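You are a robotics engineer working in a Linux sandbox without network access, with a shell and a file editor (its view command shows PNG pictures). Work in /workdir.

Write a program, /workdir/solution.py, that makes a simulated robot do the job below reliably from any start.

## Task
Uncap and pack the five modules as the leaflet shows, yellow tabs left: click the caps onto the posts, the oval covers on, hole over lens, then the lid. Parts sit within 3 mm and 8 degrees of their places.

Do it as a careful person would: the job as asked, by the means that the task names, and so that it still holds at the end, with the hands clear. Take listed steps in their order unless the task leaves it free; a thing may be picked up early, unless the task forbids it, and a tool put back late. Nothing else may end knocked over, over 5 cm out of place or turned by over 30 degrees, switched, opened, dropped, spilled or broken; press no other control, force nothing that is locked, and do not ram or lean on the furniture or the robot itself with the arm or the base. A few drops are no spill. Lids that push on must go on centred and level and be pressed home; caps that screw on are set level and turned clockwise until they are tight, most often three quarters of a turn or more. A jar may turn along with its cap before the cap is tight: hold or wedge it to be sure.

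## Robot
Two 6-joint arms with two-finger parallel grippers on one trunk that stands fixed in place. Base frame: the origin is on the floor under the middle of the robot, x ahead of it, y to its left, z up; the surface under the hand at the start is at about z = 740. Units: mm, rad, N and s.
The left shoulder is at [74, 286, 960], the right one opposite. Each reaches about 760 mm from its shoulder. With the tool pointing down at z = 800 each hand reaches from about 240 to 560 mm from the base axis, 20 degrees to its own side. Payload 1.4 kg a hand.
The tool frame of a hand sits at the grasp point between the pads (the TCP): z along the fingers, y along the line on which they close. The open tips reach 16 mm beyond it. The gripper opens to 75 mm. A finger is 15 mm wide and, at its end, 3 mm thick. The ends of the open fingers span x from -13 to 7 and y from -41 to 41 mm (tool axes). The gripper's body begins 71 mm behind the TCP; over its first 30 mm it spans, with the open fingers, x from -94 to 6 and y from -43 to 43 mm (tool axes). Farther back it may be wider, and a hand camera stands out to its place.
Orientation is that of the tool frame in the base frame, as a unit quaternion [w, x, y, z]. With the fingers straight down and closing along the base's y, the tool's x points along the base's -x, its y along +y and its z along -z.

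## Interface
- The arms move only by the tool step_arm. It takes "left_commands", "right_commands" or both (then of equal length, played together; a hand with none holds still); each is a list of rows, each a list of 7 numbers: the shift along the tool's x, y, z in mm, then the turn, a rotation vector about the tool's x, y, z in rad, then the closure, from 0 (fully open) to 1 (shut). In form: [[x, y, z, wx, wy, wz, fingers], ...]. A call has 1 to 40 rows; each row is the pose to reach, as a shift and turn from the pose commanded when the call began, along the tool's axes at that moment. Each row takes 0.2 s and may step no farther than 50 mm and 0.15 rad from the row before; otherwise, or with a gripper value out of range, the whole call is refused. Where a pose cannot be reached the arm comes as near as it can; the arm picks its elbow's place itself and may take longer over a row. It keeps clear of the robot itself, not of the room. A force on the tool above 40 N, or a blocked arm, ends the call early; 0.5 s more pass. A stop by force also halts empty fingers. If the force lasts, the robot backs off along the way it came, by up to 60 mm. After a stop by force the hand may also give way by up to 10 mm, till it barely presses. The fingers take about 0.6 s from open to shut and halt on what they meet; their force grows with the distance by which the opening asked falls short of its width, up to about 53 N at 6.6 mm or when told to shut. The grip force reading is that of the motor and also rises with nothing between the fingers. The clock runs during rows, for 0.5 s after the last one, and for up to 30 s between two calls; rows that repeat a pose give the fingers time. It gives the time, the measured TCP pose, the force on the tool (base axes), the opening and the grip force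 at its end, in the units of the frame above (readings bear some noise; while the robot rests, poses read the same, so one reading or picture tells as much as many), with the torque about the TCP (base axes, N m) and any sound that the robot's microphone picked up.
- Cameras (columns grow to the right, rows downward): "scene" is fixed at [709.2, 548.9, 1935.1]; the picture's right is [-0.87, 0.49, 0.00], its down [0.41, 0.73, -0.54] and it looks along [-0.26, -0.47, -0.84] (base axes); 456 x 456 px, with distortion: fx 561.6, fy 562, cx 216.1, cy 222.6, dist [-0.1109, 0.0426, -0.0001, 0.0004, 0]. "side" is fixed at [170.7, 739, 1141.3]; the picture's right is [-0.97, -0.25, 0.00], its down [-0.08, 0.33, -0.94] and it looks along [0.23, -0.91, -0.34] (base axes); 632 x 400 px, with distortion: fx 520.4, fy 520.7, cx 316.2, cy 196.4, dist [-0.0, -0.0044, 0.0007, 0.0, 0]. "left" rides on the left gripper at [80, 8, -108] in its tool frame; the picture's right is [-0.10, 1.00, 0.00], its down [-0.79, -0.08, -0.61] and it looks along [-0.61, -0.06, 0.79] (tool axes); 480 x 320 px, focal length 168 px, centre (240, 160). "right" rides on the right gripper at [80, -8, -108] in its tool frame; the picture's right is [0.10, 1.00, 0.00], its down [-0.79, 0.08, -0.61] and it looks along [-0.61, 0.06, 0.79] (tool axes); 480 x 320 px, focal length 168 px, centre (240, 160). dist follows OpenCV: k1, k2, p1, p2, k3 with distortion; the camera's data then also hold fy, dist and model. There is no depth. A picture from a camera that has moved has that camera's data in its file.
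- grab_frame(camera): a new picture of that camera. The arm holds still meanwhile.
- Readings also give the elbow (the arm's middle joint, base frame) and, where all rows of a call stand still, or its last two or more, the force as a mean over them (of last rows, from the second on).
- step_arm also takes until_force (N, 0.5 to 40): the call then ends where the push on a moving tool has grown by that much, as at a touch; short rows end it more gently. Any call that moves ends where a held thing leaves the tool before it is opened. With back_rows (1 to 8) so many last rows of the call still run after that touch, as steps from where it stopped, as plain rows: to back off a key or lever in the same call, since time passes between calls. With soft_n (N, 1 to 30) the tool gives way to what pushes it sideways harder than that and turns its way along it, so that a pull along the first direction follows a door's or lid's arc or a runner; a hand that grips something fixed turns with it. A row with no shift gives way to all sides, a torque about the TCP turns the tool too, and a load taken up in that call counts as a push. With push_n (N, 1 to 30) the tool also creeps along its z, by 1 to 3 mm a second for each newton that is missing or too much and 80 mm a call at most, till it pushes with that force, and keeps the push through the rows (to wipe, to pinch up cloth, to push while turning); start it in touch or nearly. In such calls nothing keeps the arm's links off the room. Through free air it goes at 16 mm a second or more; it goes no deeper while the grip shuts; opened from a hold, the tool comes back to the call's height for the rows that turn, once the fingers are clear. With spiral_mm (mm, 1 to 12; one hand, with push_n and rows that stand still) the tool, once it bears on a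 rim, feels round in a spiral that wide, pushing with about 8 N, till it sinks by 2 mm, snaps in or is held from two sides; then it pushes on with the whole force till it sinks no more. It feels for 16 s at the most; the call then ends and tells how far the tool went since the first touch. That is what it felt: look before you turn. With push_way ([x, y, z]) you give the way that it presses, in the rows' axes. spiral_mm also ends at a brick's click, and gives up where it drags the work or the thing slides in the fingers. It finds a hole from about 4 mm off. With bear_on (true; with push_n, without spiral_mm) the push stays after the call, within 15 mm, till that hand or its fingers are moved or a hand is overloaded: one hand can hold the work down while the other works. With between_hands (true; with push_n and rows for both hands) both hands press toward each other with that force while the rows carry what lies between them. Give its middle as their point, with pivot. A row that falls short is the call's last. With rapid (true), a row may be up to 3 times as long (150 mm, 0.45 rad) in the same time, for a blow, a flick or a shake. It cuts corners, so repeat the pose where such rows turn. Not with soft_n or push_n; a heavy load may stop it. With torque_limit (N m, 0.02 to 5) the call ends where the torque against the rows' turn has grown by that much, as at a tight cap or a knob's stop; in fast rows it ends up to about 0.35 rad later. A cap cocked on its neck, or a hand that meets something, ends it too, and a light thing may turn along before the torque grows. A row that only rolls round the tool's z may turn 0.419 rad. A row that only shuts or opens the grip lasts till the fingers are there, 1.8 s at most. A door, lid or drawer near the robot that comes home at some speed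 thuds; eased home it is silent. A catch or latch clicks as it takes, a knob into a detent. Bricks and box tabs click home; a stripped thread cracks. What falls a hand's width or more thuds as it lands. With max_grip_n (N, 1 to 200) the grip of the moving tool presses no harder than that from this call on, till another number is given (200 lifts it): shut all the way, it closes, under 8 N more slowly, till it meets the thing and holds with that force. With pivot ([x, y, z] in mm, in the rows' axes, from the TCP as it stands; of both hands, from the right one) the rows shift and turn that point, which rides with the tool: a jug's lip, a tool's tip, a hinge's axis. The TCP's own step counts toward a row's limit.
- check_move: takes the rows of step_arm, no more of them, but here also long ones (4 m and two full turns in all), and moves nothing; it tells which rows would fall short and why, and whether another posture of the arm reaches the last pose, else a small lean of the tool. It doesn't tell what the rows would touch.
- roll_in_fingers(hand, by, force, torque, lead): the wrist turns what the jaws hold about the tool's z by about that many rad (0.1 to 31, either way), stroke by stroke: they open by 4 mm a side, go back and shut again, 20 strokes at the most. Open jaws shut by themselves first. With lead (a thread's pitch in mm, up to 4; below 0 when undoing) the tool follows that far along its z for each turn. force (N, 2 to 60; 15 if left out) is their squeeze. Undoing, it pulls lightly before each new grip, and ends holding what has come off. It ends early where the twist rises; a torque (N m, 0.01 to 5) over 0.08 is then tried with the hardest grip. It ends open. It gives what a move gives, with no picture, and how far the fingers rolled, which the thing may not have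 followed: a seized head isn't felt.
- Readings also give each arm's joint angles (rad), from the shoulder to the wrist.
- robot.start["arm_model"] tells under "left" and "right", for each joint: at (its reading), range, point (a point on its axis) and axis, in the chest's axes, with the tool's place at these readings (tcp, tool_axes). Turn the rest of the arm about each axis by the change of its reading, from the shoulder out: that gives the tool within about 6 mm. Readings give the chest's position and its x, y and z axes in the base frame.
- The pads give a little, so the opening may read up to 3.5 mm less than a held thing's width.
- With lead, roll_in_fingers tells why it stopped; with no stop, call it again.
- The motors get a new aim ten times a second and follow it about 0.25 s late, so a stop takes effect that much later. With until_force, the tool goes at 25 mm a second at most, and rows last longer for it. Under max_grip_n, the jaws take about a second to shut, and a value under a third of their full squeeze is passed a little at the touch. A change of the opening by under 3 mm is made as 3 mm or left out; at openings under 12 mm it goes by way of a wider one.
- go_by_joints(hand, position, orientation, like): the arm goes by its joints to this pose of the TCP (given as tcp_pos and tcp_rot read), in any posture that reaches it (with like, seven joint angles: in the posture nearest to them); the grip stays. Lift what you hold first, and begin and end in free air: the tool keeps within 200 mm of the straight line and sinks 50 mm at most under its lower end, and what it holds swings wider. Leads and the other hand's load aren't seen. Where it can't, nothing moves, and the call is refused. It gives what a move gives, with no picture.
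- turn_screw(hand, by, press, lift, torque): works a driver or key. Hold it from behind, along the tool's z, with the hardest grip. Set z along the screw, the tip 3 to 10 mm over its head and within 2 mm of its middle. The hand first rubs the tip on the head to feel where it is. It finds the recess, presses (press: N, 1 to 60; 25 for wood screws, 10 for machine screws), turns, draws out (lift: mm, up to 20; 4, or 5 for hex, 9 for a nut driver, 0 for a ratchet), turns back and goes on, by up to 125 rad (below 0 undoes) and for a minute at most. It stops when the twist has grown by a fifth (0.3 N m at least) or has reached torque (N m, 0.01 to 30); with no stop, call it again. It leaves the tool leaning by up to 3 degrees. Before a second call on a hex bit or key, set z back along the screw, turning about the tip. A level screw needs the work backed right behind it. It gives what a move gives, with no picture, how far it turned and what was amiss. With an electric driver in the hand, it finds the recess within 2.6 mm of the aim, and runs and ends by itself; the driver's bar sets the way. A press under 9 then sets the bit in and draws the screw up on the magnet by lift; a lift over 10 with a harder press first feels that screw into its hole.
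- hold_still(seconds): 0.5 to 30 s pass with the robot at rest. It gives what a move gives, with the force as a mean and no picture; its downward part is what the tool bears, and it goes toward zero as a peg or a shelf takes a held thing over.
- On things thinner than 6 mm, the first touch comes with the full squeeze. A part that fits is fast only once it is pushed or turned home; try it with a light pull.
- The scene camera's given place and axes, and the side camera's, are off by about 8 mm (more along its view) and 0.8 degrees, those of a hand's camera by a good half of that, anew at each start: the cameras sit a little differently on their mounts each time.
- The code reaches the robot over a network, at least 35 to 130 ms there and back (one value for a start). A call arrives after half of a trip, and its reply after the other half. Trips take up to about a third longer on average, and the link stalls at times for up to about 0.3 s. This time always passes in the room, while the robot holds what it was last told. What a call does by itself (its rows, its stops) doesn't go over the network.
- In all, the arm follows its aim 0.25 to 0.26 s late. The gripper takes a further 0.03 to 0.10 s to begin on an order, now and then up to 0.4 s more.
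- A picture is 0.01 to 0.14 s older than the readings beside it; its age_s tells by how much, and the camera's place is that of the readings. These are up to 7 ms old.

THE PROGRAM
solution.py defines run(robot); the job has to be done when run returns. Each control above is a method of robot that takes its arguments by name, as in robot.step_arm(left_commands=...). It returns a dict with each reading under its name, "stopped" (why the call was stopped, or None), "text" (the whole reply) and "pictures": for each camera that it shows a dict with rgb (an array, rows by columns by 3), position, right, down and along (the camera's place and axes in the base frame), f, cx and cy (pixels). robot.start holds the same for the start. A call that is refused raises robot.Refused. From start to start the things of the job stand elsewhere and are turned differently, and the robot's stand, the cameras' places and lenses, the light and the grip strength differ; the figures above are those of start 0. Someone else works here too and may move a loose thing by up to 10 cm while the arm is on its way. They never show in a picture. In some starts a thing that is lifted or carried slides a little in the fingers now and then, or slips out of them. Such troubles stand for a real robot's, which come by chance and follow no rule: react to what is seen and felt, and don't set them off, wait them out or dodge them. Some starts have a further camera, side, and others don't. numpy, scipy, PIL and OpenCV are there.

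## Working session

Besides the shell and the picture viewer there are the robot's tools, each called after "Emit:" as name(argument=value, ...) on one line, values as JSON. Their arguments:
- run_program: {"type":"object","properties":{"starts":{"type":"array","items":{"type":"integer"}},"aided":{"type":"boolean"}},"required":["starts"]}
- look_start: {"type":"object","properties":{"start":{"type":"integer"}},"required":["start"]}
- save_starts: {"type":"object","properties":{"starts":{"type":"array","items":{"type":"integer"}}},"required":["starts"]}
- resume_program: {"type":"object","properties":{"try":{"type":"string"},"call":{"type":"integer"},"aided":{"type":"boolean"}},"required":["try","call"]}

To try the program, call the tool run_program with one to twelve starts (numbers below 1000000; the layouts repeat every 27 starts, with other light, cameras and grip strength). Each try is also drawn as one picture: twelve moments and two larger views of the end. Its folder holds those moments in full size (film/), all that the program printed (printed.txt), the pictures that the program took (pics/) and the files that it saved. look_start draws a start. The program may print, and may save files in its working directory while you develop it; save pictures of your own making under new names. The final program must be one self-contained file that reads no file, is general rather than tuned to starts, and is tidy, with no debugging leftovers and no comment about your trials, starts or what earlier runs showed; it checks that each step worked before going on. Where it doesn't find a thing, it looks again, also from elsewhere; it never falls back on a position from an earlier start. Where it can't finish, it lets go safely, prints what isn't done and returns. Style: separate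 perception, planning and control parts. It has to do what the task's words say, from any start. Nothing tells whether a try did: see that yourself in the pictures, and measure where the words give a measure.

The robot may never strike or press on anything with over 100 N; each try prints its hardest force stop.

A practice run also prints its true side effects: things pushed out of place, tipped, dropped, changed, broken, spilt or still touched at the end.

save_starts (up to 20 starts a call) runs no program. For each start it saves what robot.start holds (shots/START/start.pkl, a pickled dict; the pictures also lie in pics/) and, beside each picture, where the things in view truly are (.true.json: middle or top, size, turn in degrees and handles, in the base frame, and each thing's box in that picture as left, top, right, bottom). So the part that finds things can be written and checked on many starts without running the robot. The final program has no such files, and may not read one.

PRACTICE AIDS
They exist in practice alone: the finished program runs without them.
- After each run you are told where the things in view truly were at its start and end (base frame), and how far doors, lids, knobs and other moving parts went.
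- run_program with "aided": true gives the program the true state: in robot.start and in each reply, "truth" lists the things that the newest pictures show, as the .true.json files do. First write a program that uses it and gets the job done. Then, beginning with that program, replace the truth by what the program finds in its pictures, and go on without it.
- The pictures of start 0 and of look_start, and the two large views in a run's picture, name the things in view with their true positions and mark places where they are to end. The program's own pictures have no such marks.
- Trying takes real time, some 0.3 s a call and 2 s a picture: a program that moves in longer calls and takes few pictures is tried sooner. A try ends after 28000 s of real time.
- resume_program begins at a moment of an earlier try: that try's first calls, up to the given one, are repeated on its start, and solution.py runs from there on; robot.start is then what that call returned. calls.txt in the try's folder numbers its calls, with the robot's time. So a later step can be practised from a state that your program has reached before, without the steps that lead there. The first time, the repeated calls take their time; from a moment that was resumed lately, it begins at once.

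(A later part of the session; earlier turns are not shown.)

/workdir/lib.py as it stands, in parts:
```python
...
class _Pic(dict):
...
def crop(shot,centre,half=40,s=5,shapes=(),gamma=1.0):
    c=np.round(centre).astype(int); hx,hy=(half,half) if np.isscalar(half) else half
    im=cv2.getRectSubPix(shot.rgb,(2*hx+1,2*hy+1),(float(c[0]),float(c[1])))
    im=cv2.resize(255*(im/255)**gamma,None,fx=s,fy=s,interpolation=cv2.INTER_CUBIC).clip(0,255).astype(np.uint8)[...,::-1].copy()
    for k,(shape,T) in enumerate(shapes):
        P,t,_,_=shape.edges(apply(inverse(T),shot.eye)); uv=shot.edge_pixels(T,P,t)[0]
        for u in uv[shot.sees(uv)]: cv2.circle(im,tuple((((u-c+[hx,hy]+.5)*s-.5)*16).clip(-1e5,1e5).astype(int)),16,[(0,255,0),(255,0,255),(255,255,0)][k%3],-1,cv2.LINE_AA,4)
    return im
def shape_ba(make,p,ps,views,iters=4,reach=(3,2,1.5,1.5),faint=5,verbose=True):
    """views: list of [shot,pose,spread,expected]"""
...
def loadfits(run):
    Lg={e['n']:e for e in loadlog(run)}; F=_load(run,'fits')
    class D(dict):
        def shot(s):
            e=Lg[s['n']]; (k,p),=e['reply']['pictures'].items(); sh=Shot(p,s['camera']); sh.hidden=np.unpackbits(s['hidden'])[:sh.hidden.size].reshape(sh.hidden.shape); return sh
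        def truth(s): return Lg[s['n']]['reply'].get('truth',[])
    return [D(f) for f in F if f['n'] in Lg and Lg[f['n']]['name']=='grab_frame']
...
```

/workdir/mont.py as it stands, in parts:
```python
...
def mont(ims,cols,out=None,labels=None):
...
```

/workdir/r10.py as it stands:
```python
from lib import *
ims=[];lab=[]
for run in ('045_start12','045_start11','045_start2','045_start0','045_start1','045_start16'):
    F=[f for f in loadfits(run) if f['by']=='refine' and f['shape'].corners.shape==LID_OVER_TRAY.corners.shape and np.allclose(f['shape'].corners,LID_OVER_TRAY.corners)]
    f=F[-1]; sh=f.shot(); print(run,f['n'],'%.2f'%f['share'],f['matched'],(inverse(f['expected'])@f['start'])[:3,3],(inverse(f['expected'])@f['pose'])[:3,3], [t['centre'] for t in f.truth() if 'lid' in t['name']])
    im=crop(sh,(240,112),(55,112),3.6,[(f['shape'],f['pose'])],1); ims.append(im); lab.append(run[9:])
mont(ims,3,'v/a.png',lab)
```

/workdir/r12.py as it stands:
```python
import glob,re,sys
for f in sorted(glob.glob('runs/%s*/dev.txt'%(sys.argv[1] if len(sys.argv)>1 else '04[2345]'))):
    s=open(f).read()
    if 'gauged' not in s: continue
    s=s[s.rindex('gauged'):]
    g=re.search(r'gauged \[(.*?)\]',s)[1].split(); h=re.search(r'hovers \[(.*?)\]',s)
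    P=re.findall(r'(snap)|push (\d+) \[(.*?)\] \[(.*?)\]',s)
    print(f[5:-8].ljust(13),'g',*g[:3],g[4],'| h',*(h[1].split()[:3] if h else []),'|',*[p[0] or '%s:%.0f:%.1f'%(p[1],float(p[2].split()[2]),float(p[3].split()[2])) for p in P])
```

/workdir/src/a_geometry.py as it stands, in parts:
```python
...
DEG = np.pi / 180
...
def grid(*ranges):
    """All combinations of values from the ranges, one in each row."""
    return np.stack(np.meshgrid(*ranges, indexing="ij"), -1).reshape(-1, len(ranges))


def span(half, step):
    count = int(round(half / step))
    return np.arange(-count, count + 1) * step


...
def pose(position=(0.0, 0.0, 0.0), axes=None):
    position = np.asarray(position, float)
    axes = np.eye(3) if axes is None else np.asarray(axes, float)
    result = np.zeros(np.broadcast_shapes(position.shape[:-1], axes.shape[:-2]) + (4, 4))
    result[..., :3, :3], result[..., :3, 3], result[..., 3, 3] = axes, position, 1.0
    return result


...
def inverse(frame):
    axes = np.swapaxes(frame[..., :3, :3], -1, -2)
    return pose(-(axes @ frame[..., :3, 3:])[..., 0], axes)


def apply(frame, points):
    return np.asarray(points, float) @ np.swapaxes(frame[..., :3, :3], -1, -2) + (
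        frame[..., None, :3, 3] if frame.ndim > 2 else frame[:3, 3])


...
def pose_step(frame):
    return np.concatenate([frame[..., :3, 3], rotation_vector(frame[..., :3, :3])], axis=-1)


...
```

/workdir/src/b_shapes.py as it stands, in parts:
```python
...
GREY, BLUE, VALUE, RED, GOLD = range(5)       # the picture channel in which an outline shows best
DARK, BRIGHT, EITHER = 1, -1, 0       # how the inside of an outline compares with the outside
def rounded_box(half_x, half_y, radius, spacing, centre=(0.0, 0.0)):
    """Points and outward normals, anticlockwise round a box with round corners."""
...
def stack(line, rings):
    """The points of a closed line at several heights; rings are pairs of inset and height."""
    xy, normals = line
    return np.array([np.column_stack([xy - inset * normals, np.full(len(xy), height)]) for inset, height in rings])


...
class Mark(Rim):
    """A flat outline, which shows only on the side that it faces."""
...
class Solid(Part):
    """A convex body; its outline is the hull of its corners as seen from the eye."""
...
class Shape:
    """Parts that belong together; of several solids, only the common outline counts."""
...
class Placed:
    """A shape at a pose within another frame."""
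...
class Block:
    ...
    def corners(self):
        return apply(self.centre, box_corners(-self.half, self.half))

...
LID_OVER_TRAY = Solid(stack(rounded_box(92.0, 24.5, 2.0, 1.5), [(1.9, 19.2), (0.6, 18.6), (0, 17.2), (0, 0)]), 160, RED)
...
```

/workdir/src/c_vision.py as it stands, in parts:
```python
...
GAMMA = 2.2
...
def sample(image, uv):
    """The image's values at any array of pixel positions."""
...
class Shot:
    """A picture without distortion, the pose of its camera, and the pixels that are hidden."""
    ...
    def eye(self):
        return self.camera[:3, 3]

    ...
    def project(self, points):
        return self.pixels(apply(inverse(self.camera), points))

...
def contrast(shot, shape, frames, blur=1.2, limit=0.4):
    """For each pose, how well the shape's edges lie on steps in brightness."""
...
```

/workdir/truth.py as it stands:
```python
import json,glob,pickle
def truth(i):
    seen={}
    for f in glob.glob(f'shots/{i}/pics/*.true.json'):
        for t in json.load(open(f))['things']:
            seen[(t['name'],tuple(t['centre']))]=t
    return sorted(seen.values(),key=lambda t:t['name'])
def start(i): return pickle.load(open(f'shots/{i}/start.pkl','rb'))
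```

```bash
cd /workdir; cat src/d_scene.py; python r10.py; python r12.py
```

```text
# ======================================================================================
# Perception: what is where
# ======================================================================================

LOOSE = np.array([5.0, 5.0, 2.0, 0.008, 0.008, 0.2])       # the doubt about a thing that lies somewhere
PROPPED = np.array([5.0, 5.0, 3.0, 0.1, 0.04, 0.2])         # about a long one that has fallen on something
SEATED = np.array([1.5, 1.5, 1.5, 0.02, 0.02, 0.1])        # and about one that was just put in its place
SMALL_KINDS = (CAPPED, MODULE, CAP, COVER, OVERTURNED_COVER)
BENCH = ((150.0, -600.0), (780.0, 580.0))


class Thing:
    """A part of the job, with its pose and the covariance of that pose."""

    def __init__(self, kind, frame, kinds=None, score=1.0):
        self.kind, self.pose, self.seat = kind, frame, None
        self.kinds, self.score = kinds or (kind,), score    # what it may yet turn out to be, and how well it showed
        self.front = 0.0                                    # the evidence that it faces as the pose has it
        self.home = False                                   # whether it is known to be fast in its seat
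        self.failures = self.presses = 0
        self.propped = kind.long and frame[2, 3] > TABLE_Z + 2
        self.doubt()

    def doubt(self, spread=None):
        spread = spread if spread is not None else PROPPED if self.propped else LOOSE
        self.covariance = np.diag(np.square(spread)) if np.ndim(spread) == 1 else spread
        self.seen_from = None

    @property
    def place(self):
        return self.pose[:3, 3]

    @property
    def level(self):
        """Its pose without the slight tilt that stems from errors of sight."""
        return self.pose if self.propped and self.seat is None else flat_pose(*self.place, yaw_of(self.pose))

    @property
    def hull(self):
        return apply(self.pose, self.kind.shape.corners)

    @property
    def footing(self):
        """The height of the highest side of its foot."""
        return self.place[2] + np.max(np.abs(self.pose[2, :2]) * self.kind.size[:2])

    @property
    def block(self):
        half_x, half_y, radius = self.kind.size if self.seat is None else self.kind.waist
        block = Block(self.pose, half_x, half_y, self.kind.height, radius)
        if self.kind is BLISTER:
            return Hollowed(block, [Block(self.pose @ frame, POCKET_HALF, POCKET_HALF, 40, 8.2) for frame in POCKETS])
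        return block

    def lies_in(self, blister):
        return blister is not self and (np.abs(apply(inverse(blister.pose), self.place)[:2]) < blister.kind.size[:2]).all()

    def refine(self, shot, reach=0.0, turns=(0.0,), shape=None, enough=0.6):
        """Take in one more shot; false if the thing does not show where it should."""
        shape = shape or (self.kind.shape if self.seat is None else self.kind.seated)
        start = self.pose
        if reach:
            start = search_near([shot], shape, start, reach, turns, limit=0.1 if self.kind is LID else 0.4)[1]
        if self.kind is LID and reach > 10:
            start = slide_lid(shot, start)
        expected = self.pose @ flat_pose(0, 0, 0, yaw_of(inverse(self.pose) @ start))
        spin = np.kron(np.eye(2), expected[:3, :3].T @ self.pose[:3, :3])
        drift = 0.3 + 0.008 * np.linalg.norm(shot.eye - self.seen_from) if self.seen_from is not None else 0.0
        covariance = spin @ self.covariance @ spin.T + np.diag(np.square([drift, drift, drift, 1e-3, 1e-3, 4e-3]))
        fit = fit_shape(shot, shape, start, covariance, expected, (3, 2, 1.5), 2.5 if self.kind is LID else 5.0)
        if fit.share < enough or fit.matched < 8:
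            return False
        if not self.kind.period:
            fit.pose = fit.pose @ flat_pose(0, 0, 0, -yaw_of(inverse(expected) @ fit.pose))
        self.pose, self.seen_from = fit.pose, shot.eye
        self.covariance = np.linalg.inv(np.linalg.inv(covariance) + fit.information)
        return True

    def shows_seated(self, shot):
        """Whether the thing shows in its seat, fully down and facing the right way; its pose is brought up to date."""
        if self.kind is MODULE:
            frame = track_tab(shot, self.pose)
            frame = None if frame is None else turn_about_tab(shot, frame)
            if frame is None or np.linalg.norm((frame - self.pose)[:3, 3]) > 6:
                return False
            self.pose = frame
            return True
        height = self.place[2]
        self.doubt(SEATED)
        if not self.refine(shot, 2, span(12 * DEG, 6 * DEG) if self.kind is COVER else [0]):
            return False
        if self.kind is BLISTER:
            if self.footing > height + 2.0:
                return False
            self.pose = flat_pose(*self.place[:2], height, yaw_of(self.pose))
            self.doubt(SEATED * [1, 1, 0.03, 0.03, 0.03, 1])
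            self.refine(shot)
        return self.kind is not COVER or ring_evidence(shot, self.pose) > -0.05

    def find_front(self, shot, least=0.0):
        """Turn the pose of a module or a cover if the thing proves to face another way."""
        turn = tab_turn(shot, self.pose) if self.kind is MODULE else None
        if turn is not None:
            self.front = 1.0
        elif self.kind is COVER:
            self.front += ring_evidence(shot, self.pose)
            turn, self.front = np.pi * (self.front < 0), abs(self.front)
        if turn is not None and abs(turn) > least:
            spin = np.kron(np.eye(2), rotation(turn * UP))
            self.pose, self.covariance = self.pose @ flat_pose(0, 0, 0, turn), spin.T @ self.covariance @ spin


class Scene:
    """The fixtures and the things on the bench."""

    def __init__(self):
        self.plate, self.leaflet, self.things, self.trays = None, None, [], []

    def count(self, *kinds):
        return sum(thing.kind in kinds for thing in self.things)

    def forget(self, *things):
        self.things = [thing for thing in self.things if thing not in things]

    def loose(self, *kinds):
        return [thing for thing in self.things if thing.kind in kinds and thing.seat is None]

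    def seated(self, kind, seat=0):
        return next((thing for thing in self.things if thing.kind is kind and thing.seat == seat), None)

    def seat_pose(self, kind, seat):
        if kind is BLISTER:
            return self.plate @ NEST
        if kind is CAP:
            return raised(self.plate @ POSTS[seat], CAP_ON_POST)
        if kind is COVER:
            return raised(self.seat_pose(MODULE, seat), COVER_ON_MODULE)
        blister = self.seated(BLISTER).level
        return raised(blister, LID_ON_BLISTER) if kind is LID else blister @ POCKETS[seat]

    # ---- obstacles

    def floors(self):
        """The level surfaces above the table on which a thing may stand."""
        return ([Block(frame, *half, TRAY_FLOOR) for frame, half in self.trays]
                + [Block(self.plate @ pose([-41.25, 0, 0]), 68, 119, PLATE_TOP)])

    def floor_at(self, place):
        point = np.r_[place[:2], TABLE_Z + 1]
        for blister in self.things:
            if blister.kind is BLISTER and Thing(CAP, pose(point)).lies_in(blister):
                return blister.place[2] + POCKET_FLOOR
        return TABLE_Z + max([2 * block.half[2] for block in self.floors() if block.distance(point) < 0], default=0)

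    def resting(self, kind, frame):
        """The pose in which a long thing lies at this place, on whatever is under it."""
        xy = grid(span(kind.size[0] - 4, 4), span(kind.size[1] - 4, 4))
        columns = apply(frame, np.column_stack([xy, 0 * xy[:, 0]]))[:, None] + np.outer(np.arange(0.5, 40), UP)
        filled = np.any([block.distance(columns) < 0 for block in self.floors() + self.blocks()], axis=0)
        heights = (filled * np.arange(1, 41)).max(1)
        plane = linprog([1, 0, 0], -np.column_stack([np.ones(len(xy)), xy]), -heights, bounds=(None, None)).x
        return frame @ pose(plane[0] * UP, rotation([np.arctan(plane[2]), -np.arctan(plane[1]), 0]))

    def tray_walls(self):
        wall = TRAY_RIM / 2
        return [block for frame, (half_x, half_y) in self.trays for side in (-1, 1)
                for block in (Block(frame @ pose([side * (half_x - wall), 0, 0]), wall, half_y, TRAY_HEIGHT),
                              Block(frame @ pose([0, side * (half_y - wall), 0]), half_x, wall, TRAY_HEIGHT))]

    def blocks(self, without=()):
        """What stands above the floors."""
        if self.plate is None:
            return []
        blocks = [thing.block for thing in self.things if thing not in without] + self.tray_walls()
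        blocks += [Block(self.plate @ frame, 12.6, 12.6, POST_HEIGHT, 12.6) for frame in POSTS]
        for side in (-1, 1):
            blocks.append(Block(self.plate @ pose([-75, side * 80.5, PLATE_TOP]), 22.5, 9.5, 5))
            blocks.append(Block(self.plate @ pose([-41.25, side * 131, 0]), 13, 13, 7))
        leaflet, half = (self.leaflet, LEAFLET_HALF) if self.leaflet is not None else (self.plate @ pose([70, 0, 0]), 330)
        blocks.append(Block(leaflet @ LEAFLET_FACE @ pose([0, 0, -12]), LEAFLET_SLANT / 2 + 6, half + 6, 18))
        blocks.append(Block(leaflet @ pose([90, 0, 0]), 88, half + 3, 4))
        return blocks

    # ---- what a camera should see

    def landmark(self):
        """The plate with what is fixed on it, as one shape, and the bodies that may hide it."""
        parts = [PLATE_RIM] + [Placed(POST, frame) for k, frame in enumerate(POSTS) if not self.seated(CAP, k)]
        parts += [Placed(Shape(Solid([CAP_BODY[0] + CAP_ON_POST * UP, CAP_BODY[1] + CAP_ON_POST * UP,
                                      stack(circle(12.62, 1.6), [(0, 0)])[0]], 30, BLUE),
                               Placed(CAP_DISC, pose(CAP_ON_POST * UP))), frame)
                  for k, frame in enumerate(POSTS) if self.seated(CAP, k)]
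        blister = self.seated(BLISTER)
        if blister:
            rims = [rim for k, rim in enumerate(POCKET_RIMS) if not self.seated(MODULE, k)]
            parts.append(Placed(Shape(FLANGE, *rims), inverse(self.plate) @ blister.pose))
        else:
            parts.append(BRACKETS)
        hulls = [self.cover_of(thing) for thing in self.things
                 if thing.seat is None or thing.kind not in (CAP, BLISTER)]
        return Shape(*parts), hulls

    def cover_of(self, thing):
        half_x, half_y, _ = thing.kind.size
        if thing.kind.long:
            return apply(thing.pose, box_corners((-half_x, -half_y, 0), (half_x, half_y, thing.kind.height)))
        return thing.hull

    def clutter(self, thing):
        """The small bodies that could hide this thing or be mistaken for its outline."""
        hulls = [other.hull for other in self.things if not other.kind.long and other is not thing]
        hulls += [apply(self.plate @ frame, POST.corners) for frame in POSTS]
        return [hull for hull in hulls if thing.kind.long or np.hypot(*(hull.mean(0) - thing.place)[:2]) > 10]

    def fixtures(self):
        hulls = [apply(self.plate, PLATE_RIM.corners)] + [apply(self.plate @ frame, POST.corners) for frame in POSTS]
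        return hulls + ([apply(self.leaflet, LEAFLET.corners)] if self.leaflet is not None else [])

    # ---- finding things

    def find_leaflet(self, shots):
        steps = grid(np.arange(50, 260, 6.0), span(180, 12), [0], [0], [0], span(24 * DEG, 2 * DEG))
        frames = self.plate @ step_pose(steps)
        scores = sum(contrast(shot, LEAFLET, frames, blur=3.0, limit=0.2) for shot in shots) / len(shots)
        if scores.max() > 0.03:
            self.leaflet = search_near(shots, LEAFLET, frames[scores.argmax()], 12, span(2 * DEG, DEG), 2.0, limit=0.2)[1]

    def find_trays(self, shots):
        self.trays, ground = [], Map(*BENCH, TABLE_Z + TRAY_HEIGHT)
        for half in TRAY_SIZES:
            known = [Block(frame, x, y, TRAY_HEIGHT).corners for frame, (x, y) in self.trays]
            score, frame = ground.match([shot.masked(self.fixtures() + known, 4) for shot in shots], half, RED, 0.05)
            if score > 0.25:
                rim = Rim(rounded_box(*half, 0, 8.0), 0, TRAY_HEIGHT, RED, BRIGHT)
                self.trays.append((search_near(shots, rim, frame, 5, span(1.5 * DEG, 0.5 * DEG))[1], half))

    def confirm(self, shots):
        """Forget the loose things that do not show where they were."""
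        for thing in self.loose(BLISTER, LID, *SMALL_KINDS):
            thing.doubt()
            views = [shot.masked(self.clutter(thing), 1) for shot in self.nearest(shots, thing.pose)]
            if views and not any(thing.refine(shot, 5, enough=0.7) for shot in views):
                self.forget(thing)

    @staticmethod
    def nearest(shots, frame):
        """The three closest shots with a free view of this place."""
        return sorted((shot for shot in shots if shot.share_seen(CAPPED.shape, frame) > 0.9),
                      key=lambda shot: np.linalg.norm(shot.eye - frame[:3, 3]))[:3]

    def find_in_pockets(self, shots):
        """Look for modules that sit as they should in pockets which were thought to be empty."""
        for seat in range(5) if self.seated(BLISTER) else ():
            module = Thing(MODULE, self.seat_pose(MODULE, seat))
            module.seat = seat
            if not self.seated(MODULE, seat) and sum(map(module.shows_seated, self.nearest(shots, module.pose))) > 1:
                module.home = True
                self.things.append(module)

    def find_long(self, shots, kind, lead=None):
        """Look for the blister or the lid on the bare table, then on whatever it may have fallen on at the lead."""
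        things, walls = [self.cover_of(thing) for thing in self.things], [block.corners for block in self.tray_walls()]
        look = (0.15, POCKET_RIMS) if kind is BLISTER else (0.008, ())
        clear = [shot.masked(things + walls + self.fixtures() + [block.corners for block in self.floors()], 1) for shot in shots]
        score, frame = Map((90, BENCH[0][1]), (680, 350), TABLE_Z + kind.height).match(clear, kind.size[:2], GREY, *look)
        dbg('   long', kind.name, '%.2f' % score, frame[:2, 3], '%.0f' % (yaw_of(frame) / DEG))  # DEV
        if score > (0.2 if kind is BLISTER else 0.33):
            self.things.append(Thing(kind, frame))
        elif lead is not None:
            clear = [shot.masked(things + (walls + self.fixtures()[1:]) * (kind is LID), 1) for shot in shots]
            maps = [Map(lead[:2] - 150, lead[:2] + 150, TABLE_Z + floor + kind.height) for floor in (0, 7, 14, 21)]
            score, frame = max((ground.match(clear, kind.size[:2], GREY, *look, 100) for ground in maps), key=lambda pair: pair[0])
            dbg('   long near', kind.name, '%.2f' % score, frame[:2, 3], '%.0f' % (yaw_of(frame) / DEG))  # DEV
            if score > 0.16:
                self.things.append(Thing(kind, self.resting(kind, frame)))

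    def find_small(self, shots, wanted):
        """Look for modules, caps and covers; wanted tells how many of each kind are missing."""
        kinds, ground = tuple(kind for kind in wanted if wanted[kind] > 0), Map(*BENCH, TABLE_Z + 14)
        hulls = [apply(self.leaflet, LEAFLET.corners)] if self.leaflet is not None else []
        shots = [shot.masked(hulls) for shot in shots]
        taken = [thing.place for thing in self.things if not thing.kind.long] + [(self.plate @ post)[:3, 3] for post in POSTS]
        tried, found = [], []
        for spot in (spot for shot in shots[::-1] if kinds for spot in ground.dark_spots(shot)):
            if all(np.hypot(*(spot - other)[:2]) > gap for others, gap in ((taken, 17), (tried, 5)) for other in others):
                tried.append(spot)
                frame = flat_pose(*spot[:2], self.floor_at(spot))
                thing = self.identify(self.nearest(shots, frame), frame, kinds)
                if thing and all(np.hypot(*(thing.place - other)[:2]) > 15 for other in taken):
                    found.append(thing)
                    taken.append(thing.place)
        for kind in kinds:
            alike = [thing for thing in found if kind is (COVER if thing.kind is OVERTURNED_COVER else thing.kind)]
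            dbg('   found', kind.name, np.array([t.score for t in alike]), 'of', len(tried))  # DEV
            self.things += sorted(alike, key=lambda thing: -thing.score)[:wanted[kind]]

    def identify(self, shots, frame, kinds, reach=9.0):
        """The small thing of one of these kinds that shows best near the frame, or None."""
        best = None
        for kind in kinds if shots else ():
            shape = COVER_BODY if kind is COVER else kind.shape
            turns = np.arange(0, np.pi if kind.period else 1e-3, 20 * DEG)
            starts = [search_near([shot], shape, frame, reach, turns, 1.5, blur=0.8)[1] for shot in shots]
            scores, fits = zip(*[match(shot, shape, flat_pose(*start[:2, 3], self.floor_at(start[:3, 3]), yaw_of(start)))
                                 for shot, start in zip(shots, starts)])
            fit = fits[int(np.argmax(scores))]
            if np.mean(scores) > (best.score if best else 0.12) and fit.share > 0.72:
                rings = [contrast(shot, COVER_RING, np.array([each.pose, each.pose @ HALF_TURN]), blur=0.6, limit=1.0).max()
                         for shot, each in zip(shots, fits)]
                best = Thing(OVERTURNED_COVER if kind is COVER and max(rings) < 0.28 else kind, fit.pose, kinds, np.mean(scores))
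                best.find_front(shots[int(np.argmax(scores))])
        return best
045_start12 966 0.74 82 [-4.  1.  0.] [-4.04  0.32 -0.34] []
045_start11 1459 0.85 92 [ 4.  0. -0.] [4.03 0.49 0.5 ] []
045_start2 1303 0.70 87 [-4. -0.  0.] [-4.03 -0.03 -1.56] []
045_start0 1405 0.60 78 [-3. -1.  0.] [-2.39 -0.68  0.53] []
045_start1 1349 0.67 86 [-2.  0.  0.] [-2.35  0.21 -0.23] []
045_start16 1074 0.86 114 [0. 0. 0.] [ 0.42  0.2  -3.63] []
042_start274  g 0.37 0.12 -2.66 0.5 | h 0.32 -0.47 8.72 | snap 8:14:791.7
042_start275  g 3.14 0.16 -2.71 -0.95 | h 0.05 0.19 7.55 | 8:10:790.4 snap 14:16:788.0
042_start279  g 0.69 -0.61 -0.13 -0.24 | h -0.01 -0.34 8.88 | 8:11:792.2 snap 14:20:790.2
042_start3    g -2.5 0.19 0.58 0.62 | h -0.21 0.25 7.77 | 8:10:793.4 14:16:791.4 21:22:790.1 26:27:789.4 snap
042_start6    g -4.99 0.22 -0.74 -0.13 | h 0.1 0.24 7.66 | 8:12:792.8 snap 14:19:790.7
043_start7    g -5.84 0.24 -3.14 -2.84 | h -0.28 0.04 6.86 | 8:10:790.9 14:17:788.9 21:24:786.0 26:27:780.4 snap
044_start10   g -2.9 -0.49 0.4 0.27 | h -0.27 -0.13 8.8 | snap 8:13:790.9
044_start13   g -0.39 -0.04 2.65 -1.43 | h -0.09 -0.39 8.67 | 8:12:791.3 snap 14:18:788.6
044_start20   g 4.45 -0.16 0.53 -1.92 | h -0.02 -0.26 9.65 | 8:11:792.6 14:18:791.2 21:24:790.5 26:26:789.8 snap
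044_start9    g 0. 0. 0. 0. | h -0.09 0.5 8.37 | 8:12:792.7 snap 14:18:790.7
045_start0    g -2.39 -0.68 0.53 1.49 | h -0.28 0.41 9.22 | 8:12:793.4 snap 14:19:792.0
045_start1    g -2.35 0.21 -0.23 2.75 | h -0. -0.25 7.61 | 8:13:791.2 snap 14:18:789.6
045_start11   g 4.03 0.49 0.5 -0.76 | h -0.22 -0.44 7.53 | 8:13:791.5 14:19:790.1 21:25:788.0 26:28:787.6 snap
045_start12   g -4.04 0.32 -0.34 1.16 | h 0.18 -0.08 9.14 | 8:12:792.7 14:19:792.1 21:25:790.6 26:28:789.5 snap
045_start14   g 0.44 0.2 0.25 -0.17 | h -0.05 0.27 7.97 | 8:12:792.5 snap 14:18:790.8
045_start16   g 0.42 0.2 -3.63 -0.54 | h 0.09 -0.21 9.13 | snap 8:13:791.0
045_start2    g -4.03 -0.03 -1.56 -0.62 | h -1.77 0.78 8.69 | 8:10:791.6 snap 14:17:789.2
```

View /workdir/v/a.png

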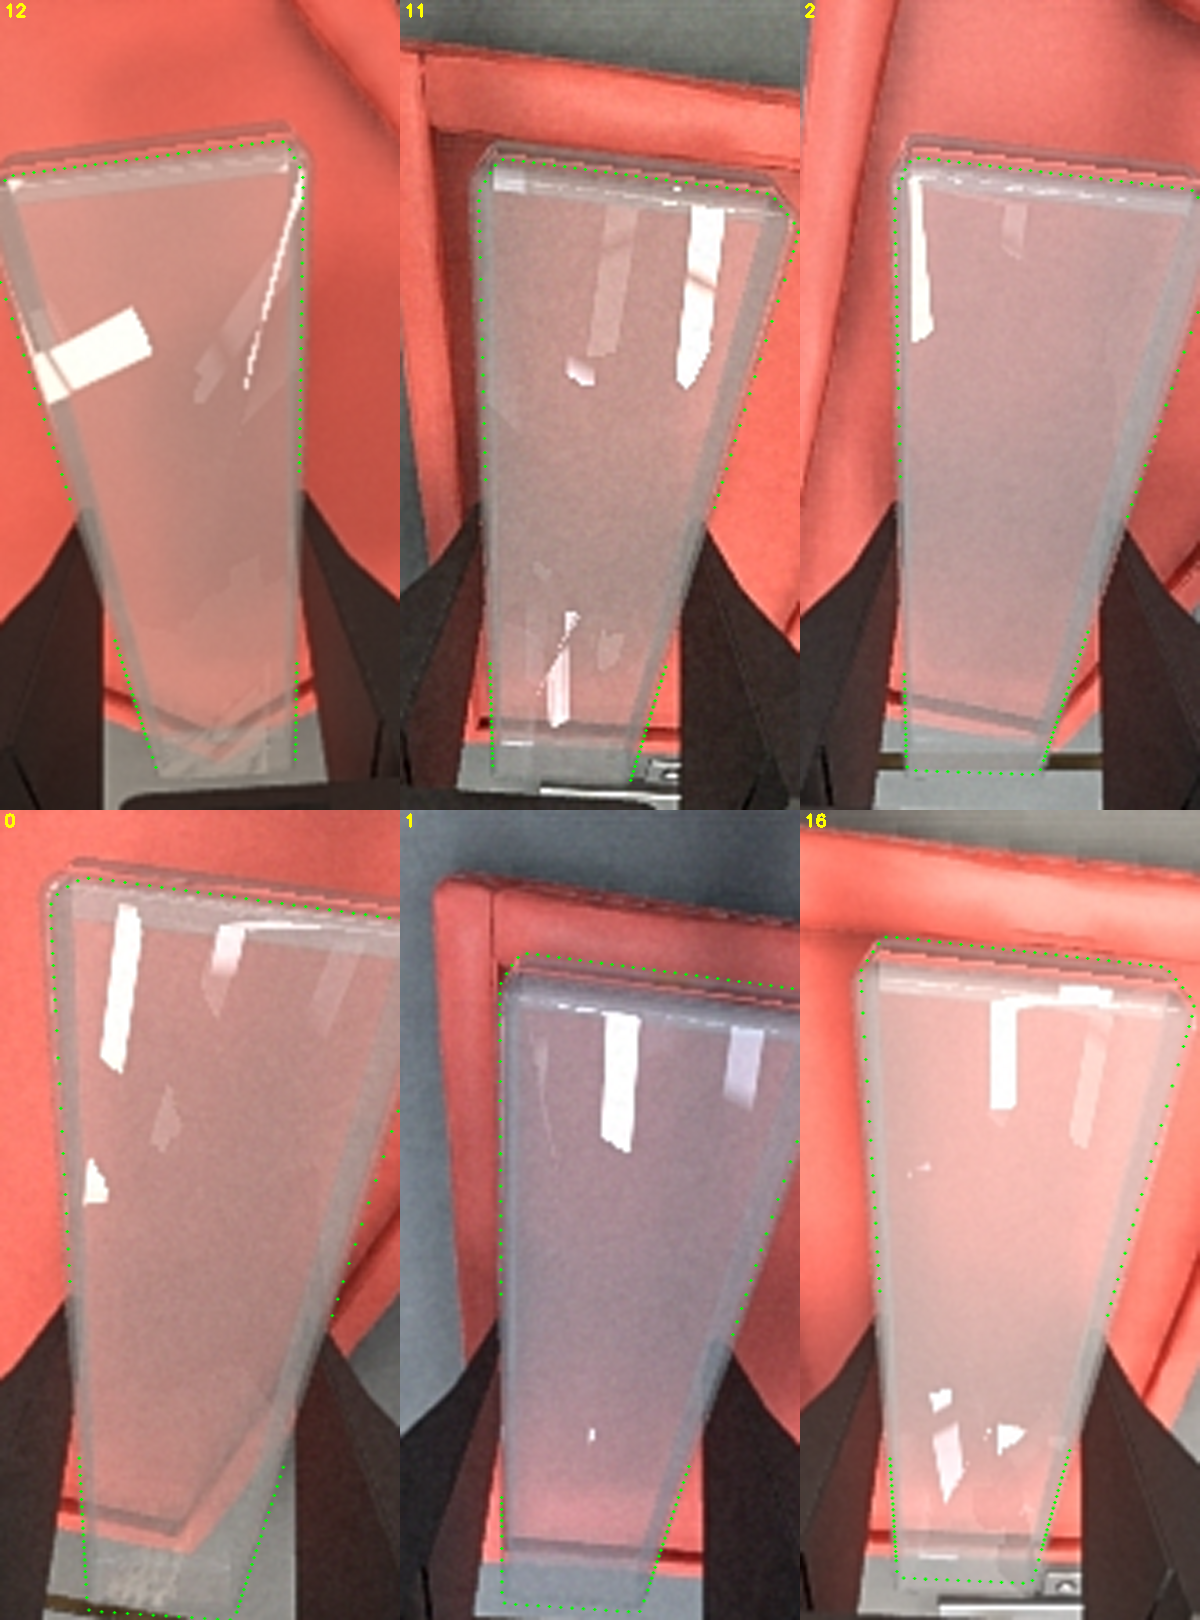

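```bash
cd /workdir; cat > r13.py <<'E'
from lib import *
import pickle
runs=sorted(glob.glob('runs/04[2-5]_start*'))
out=[]
for run in runs:
    run=run[5:]
    try: F=[f for f in loadfits(run) if f['by']=='refine' and f['shape'].corners.shape==LID_OVER_TRAY.corners.shape and np.allclose(f['shape'].corners,LID_OVER_TRAY.corners)]
    except Exception as e: print(run,'x',e); continue
    for f in F:
        sh=f.shot(); out.append(dict(run=run,n=f['n'],rgb=sh.rgb.astype(np.uint8),camera=sh.camera,hidden=sh.hidden,expected=f['expected'],pose=f['pose'],spread=f['spread'],truth=[t for t in f.truth() if 'lid' in t['name']]))
        print(run,f['n'],apply(inverse(f['expected']),sh.eye))
pickle.dump(out,open('gauge.pkl','wb'))
E
python r13.py; cat > r14.py <<'E'
from lib import *
import pickle
G=pickle.load(open('gauge.pkl','rb'))
def gshot(g):
    sh=Shot(dict(rgb=g['rgb'],f=168,cx=240,cy=160),g['camera']); sh.hidden=g['hidden']; return sh
if __name__=='__main__':
  ims=[];lab=[]
  for g in G:
    sh=gshot(g); s=np.sign(apply(inverse(g['expected']),sh.eye)[0])
    ims.append(crop(sh,sh.project(apply(g['expected'],[s*90,0,10])),(55,17),4,[],1)); lab.append(g['run'][4:])
  mont(ims,3,'v/a.png',lab)
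E
python r14.py
```

```text
042_start274 99 [ 99.5    8.04 131.1 ]
042_start275 95 [-111.55  -10.15  122.28]
042_start279 114 [-100.43  -11.3   119.94]
042_start3 1774 [111.71  10.28 117.08]
042_start6 2310 [156.44   9.98  87.66]
043_start7 1023 [-61.85  -9.6  143.16]
044_start10 1227 [107.24  11.33 115.02]
044_start12 x list index out of range
044_start13 1667 [-124.82   -8.47  112.45]
044_start2 1278 [-111.55  -11.82  119.76]
044_start20 1278 [-111.55  -11.82  119.76]
044_start9 1415 [-107.78  -13.75  118.01]
045_start0 1405 [101.69   4.72 106.69]
045_start1 1349 [112.89  11.02 112.69]
045_start11 1459 [-111.96   -6.88  120.01]
045_start12 966 [111.14  -7.98 118.77]
045_start14 1151 [-27.55  -8.7  157.47]
045_start16 1074 [-113.44   -6.28  115.29]
045_start2 1303 [113.61  11.27 115.68]
```

View /workdir/v/a.png

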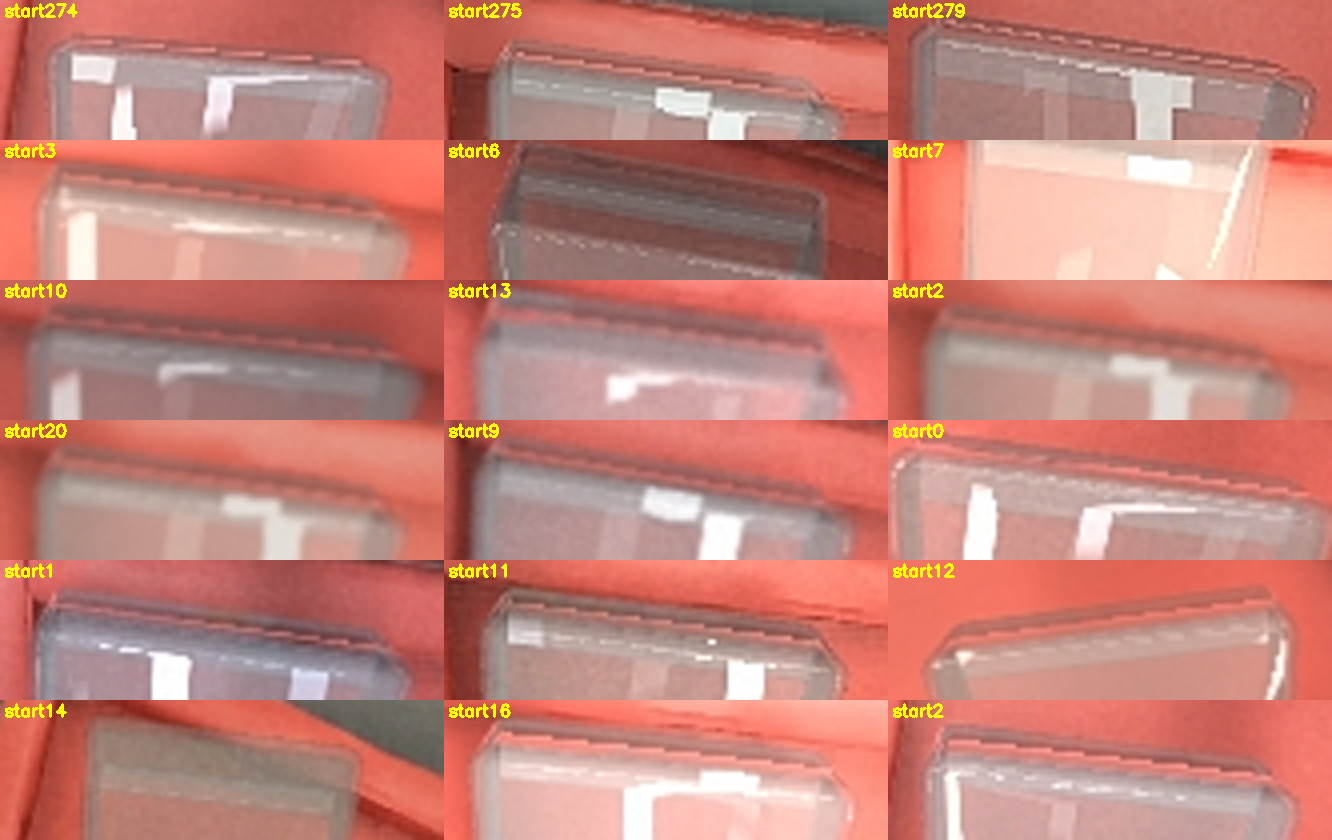

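```bash
cd /workdir; cat > r15.py <<'E'
from r14 import *
ims=[];lab=[]
for g in G:
    if g['run'] not in ('042_start6','042_start279','045_start11','043_start7','045_start12','045_start14'): continue
    sh=gshot(g); e=apply(inverse(g['expected']),sh.eye); s=np.sign(e[0])
    ims.append(crop(sh,sh.project(apply(g['pose'],[s*86,0,10])),(52,26),6,[],.8)); lab.append(g['run'][4:]+str(e.round()))
mont(ims,2,'v/a.png',lab)
E
python r15.py
```

```text
(no output)
```

View /workdir/v/a.png

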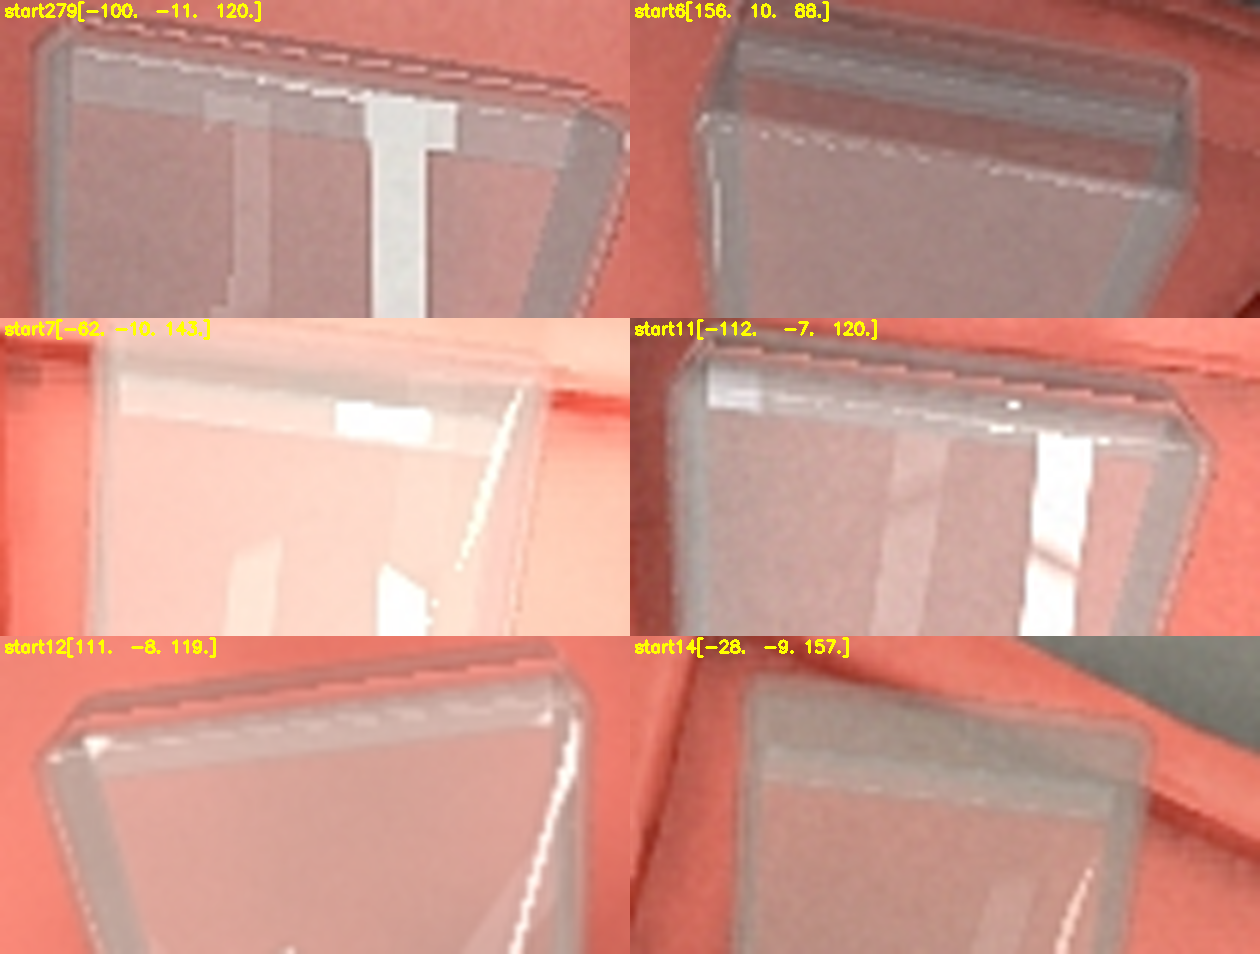

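```bash
cd /workdir; cat > r16.py <<'E'
from r14 import *
def make(p):
    sh,bx,by,bz,lx,ly,lz,top=p
    I=np.eye(4)
    def box(hx,hy,r):
        xy,n=rounded_box(92 if hx>80 else hx,24.5,r,2.0)
        xy=xy+np.sign(xy)*[hx-92,hy-24.5]
        return xy,n
    ends=lambda hx,hy:(np.vstack([grid([-hx,hx],span(16,1.6))]),grid([-1,1],np.zeros(21)))
    return Shape(Placed(Solid(stack(box(92,24.5,1.0),[(0,sh),(0,0)]),120,RED),I),
                 Placed(Solid(stack(box(bx,by,1.0),[(0.6,top),(0,top-1.2),(0,bz)]),120,RED),I),
                 Mark(ends(lx,ly),lz,RED,BRIGHT))
if __name__=='__main__':
  p=[7,89.3,21.95,7,85,18,7,19.5]; S=make(p); V=[]
  for g in G:
    if g['run']=='044_start2': continue
    sh=gshot(g); xs=span(8,.5); fr=np.array([g['expected']@pose([x,y,z]) for x in xs for y in (-1,0,1) for z in (-4,-2,0,2,4)])
    sc=contrast(sh,S,fr,blur=.7,limit=.15); T=fr[sc.argmax()]
    prof=sc.reshape(len(xs),-1).max(1)
    print(g['run'],(inverse(g['expected'])@T)[:3,3],(inverse(g['expected'])@g['pose'])[:3,3],(1000*prof[::2]).round().astype(int))
    V.append([sh,T,[3,.5,3,.01,.03,.02],g['expected']])
  p=shape_ba(make,p,[2,1,1,2,2,1,2,.3],V,6,(2,1.5),3)
  S=make(p); ims=[];lab=[]
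  for v,g in zip(V,[g for g in G if g['run']!='044_start2']):
    s=np.sign(apply(inverse(v[1]),v[0].eye)[0]); print(g['run'],pose_step(inverse(v[3])@v[1])/[1,1,1,DEG,DEG,DEG])
    ims.append(crop(v[0],v[0].project(apply(v[1],[s*86,0,10])),(55,18),4,[(S,v[1])],1)); lab.append(g['run'][4:])
  mont(ims,3,'v/a.png',lab)
E
python r16.py
```

```text
042_start274 [1.5 1.  4. ] [ 0.37  0.12 -2.66] [ 71  61  51  54  61  56  63  77  83 102 103  90  86  66  64  66  65]
042_start275 [ 1.5 -1.   4. ] [ 3.14  0.16 -2.71] [ 54  51  36  49  40  42  68  76 101 111 109  81  84  84  94  89  78]
042_start279 [-2. -1.  4.] [ 0.69 -0.61 -0.13] [36 42 39 43 64 62 76 69 45 47 40 35 31 28 23 36 38]
042_start3 [1.5 1.  4. ] [-2.5   0.19  0.58] [ 60  54  52  58  56  69  71  61  80  95 103  79  89  88  56  60  58]
042_start6 [3. 0. 4.] [-4.99  0.22 -0.74] [47 51 51 51 52 56 57 56 56 58 63 70 69 64 53 41 34]
043_start7 [-8. -0.  4.] [-5.84  0.24 -3.14] [78 68 64 53 44 44 28 46 53 48 45 42 47 45 47 52 54]
044_start10 [0.5 0.  4. ] [-2.9  -0.49  0.4 ] [78 72 73 80 86 86 79 66 84 87 76 78 72 64 68 66 52]
044_start13 [-1.5  0.   4. ] [-0.39 -0.04  2.65] [ 80  66  69  84  74  85 114 109 100  77  83 104  92  78  72  68  63]
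044_start20 [ 0. -1.  4.] [ 4.45 -0.16  0.53] [ 22  37  51  46  67  80  71  96 101  80  61  77  83  77  72  68  70]
044_start9 [-0.5 -1.   4. ] [ 0.76 -0.79 -1.25] [ 37  49  58  45  51  60  77 101 100  67  78  77  83  80  72  69  74]
045_start0 [ 1.5 -0.   2. ] [-2.39 -0.68  0.53] [47 47 47 54 54 54 66 57 69 73 77 60 62 51 50 75 53]
045_start1 [-0.  1.  4.] [-2.35  0.21 -0.23] [ 69  81  90  95  87  84  87 103 111 104  76  85  71  55  67  39  41]
045_start11 [-0.5  0.   4. ] [4.03 0.49 0.5 ] [ 45  57  90  69  87  96  76 116 116 103  83  89  92  85  84  76  68]
045_start12 [0.5 0.  4. ] [-4.04  0.32 -0.34] [68 64 70 70 73 71 52 66 83 85 62 72 76 55 67 70 53]
045_start14 [-1.5 -1.   4. ] [0.44 0.2  0.25] [ 44  53  60  69  73  97 108 107 102 100  86  77  69  61  53  42  42]
045_start16 [-2.  0.  4.] [ 0.42  0.2  -3.63] [ 69  57  62  80  68  77 105  97  81  64  91  93  93  84  75  70  72]
045_start2 [1.5 1.  4. ] [-4.03 -0.03 -1.56] [ 49  56  69  78  84  78  61  87 104 110 103  79  90  70  61  83  57]
0 [ 8.15 89.38 22.3   6.83 85.11 18.    7.06 19.49] mad 0.87 share 0.46
5 [12.87 90.05 23.49  7.04 85.86 18.    8.01 19.16] mad 0.60 share 0.61
  sd [0.2  0.03 0.03 0.18 0.03 1.   0.16 0.17]
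042_start274 [ 0.56  0.3   3.12 -0.88  1.06  0.12]
042_start275 [ 2.15  0.29  2.72  1.14 -1.35 -0.14]
042_start279 [-1.36 -0.77  3.32  1.03  0.23 -0.05]
042_start3 [ 0.39  0.37  2.97 -1.04  2.37 -0.55]
042_start6 [-1.95  0.44 -1.19 -1.03  0.13 -1.21]
043_start7 [-8.26  0.36  1.22  1.4  -2.86 -0.54]
044_start10 [-0.28 -0.36  2.82 -0.83  2.16  0.11]
044_start13 [-1.28  0.01  5.14  0.23 -1.26  0.15]
044_start20 [ 0.75 -0.32  1.73  0.1  -1.09 -0.38]
044_start9 [ 0.34  0.07  1.95  0.65 -1.35 -0.19]
045_start0 [ 0.33  0.29 -0.29 -0.35  0.43 -0.39]
045_start1 [-1.13  0.67  0.36 -0.43  1.31 -0.68]
045_start11 [ 0.58  0.18  0.74  0.39 -0.48 -0.05]
045_start12 [-0.95  0.17  2.46  0.5   2.96  0.22]
045_start14 [-1.98  0.08  1.39  0.68 -0.17 -0.07]
045_start16 [-1.01  0.11  1.75  0.44 -0.42 -0.1 ]
045_start2 [ 0.14  0.53  4.74 -0.27  1.94 -0.59]
```

View /workdir/v/a.png

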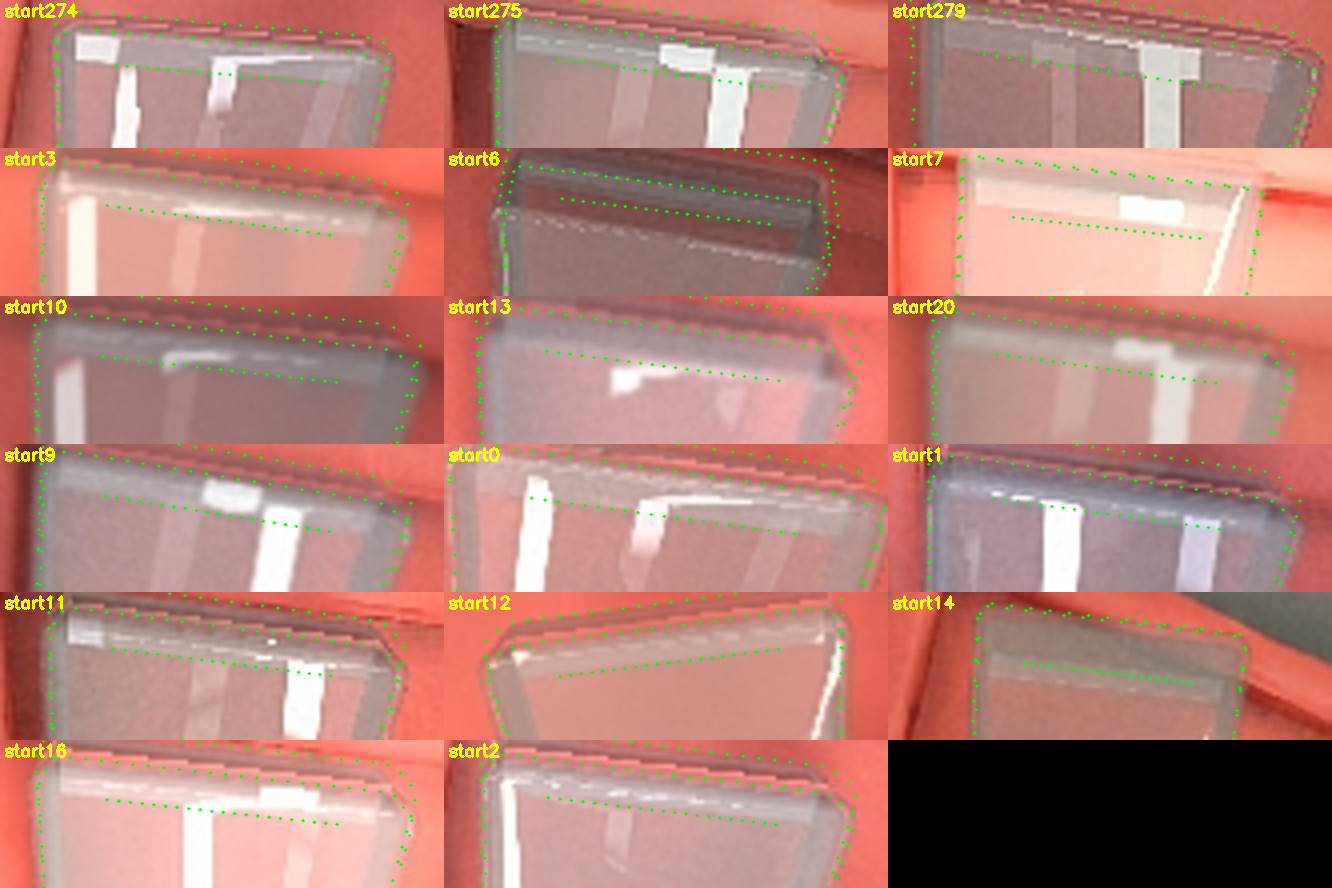

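```bash
cd /workdir; cat plot.py | head -30; cat > r17.py <<'E'
from r14 import *
ims=[];lab=[]
def chroma(sh):
    L=(np.maximum(sh.rgb,1)/255)**GAMMA; return ((L[...,0]-L[...,1])/(L[...,0]+L[...,1])).astype(np.float32)
def graph(xs,ys,w=440,h=150,step=1):
    im=np.full((h,w,3),255,np.uint8)
    X=lambda x:int((x-xs[0])/(xs[-1]-xs[0])*(w-1))
    for x in np.arange(np.ceil(xs[0]),xs[-1],step):
        cv2.line(im,(X(x),0),(X(x),h),(200,200,200) if x%5 else (120,120,120))
        if x%5==0: cv2.putText(im,'%d'%x,(X(x)+1,h-3),0,.35,(0,0,0))
    for y,c in zip(ys,[(0,0,255),(255,0,0),(0,150,0)]):
        cv2.polylines(im,[np.array([(X(a),int(h-10-(h-25)*b/np.max(y))) for a,b in zip(xs,y)])],False,c,1,cv2.LINE_AA)
    return im
if __name__=='__main__':
 for g in G:
    if g['run']=='044_start2': continue
    sh=gshot(g); T=g['pose'].copy(); T[:3,3]=g['expected'][:3,3]; e=apply(inverse(T),sh.eye); s=np.sign(e[0])
    xs=np.arange(76,100,.1); P=apply(T,grid(s*xs,span(15,.5),[7])).reshape(len(xs),-1,3)
    uv=sh.project(P); c=sample(chroma(sh),uv); r=sample(sh.channels[RED],uv)
    ims.append(graph(xs,[np.percentile(c,70,axis=1),np.median(r,1)])); lab.append(g['run'][9:]+str(e.round()))
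 mont(ims,3,'v/a.png',lab)
E
python r17.py
```

```text
import numpy as np,cv2
COL=[(200,0,0),(0,0,220),(0,150,0),(0,140,220),(160,0,160),(120,120,0),(0,0,0),(120,120,120)]
def plot(series,title='',w=450,h=300,dots=True,lines=True):
    im=np.full((h,w,3),255,np.uint8)
    X=np.concatenate([np.asarray(s[0],float) for s in series]);Y=np.concatenate([np.asarray(s[1],float) for s in series])
    x0,x1,y0,y1=X.min(),X.max()+1e-9,Y.min(),Y.max()+1e-9
    f=lambda x,y:(int(45+(x-x0)/(x1-x0)*(w-55)),int(h-20-(y-y0)/(y1-y0)*(h-40)))
    for k in range(5):
        y=y0+(y1-y0)*k/4; cv2.line(im,f(x0,y),f(x1,y),(225,)*3); cv2.putText(im,'%.3g'%y,(0,f(x0,y)[1]+4),0,0.38,(0,0,0))
        x=x0+(x1-x0)*k/4; cv2.line(im,f(x,y0),f(x,y1),(225,)*3); cv2.putText(im,'%.4g'%x,(f(x,y0)[0]-18,h-5),0,0.38,(0,0,0))
    for k,s in enumerate(series):
        P=[f(x,y) for x,y in zip(s[0],s[1])]
        if lines: cv2.polylines(im,[np.array(P)],False,COL[k%8],1,cv2.LINE_AA)
        if dots:
            for p in P: cv2.circle(im,p,2,COL[k%8],-1)
    cv2.putText(im,title,(50,14),0,0.5,(0,0,0)); return im
```

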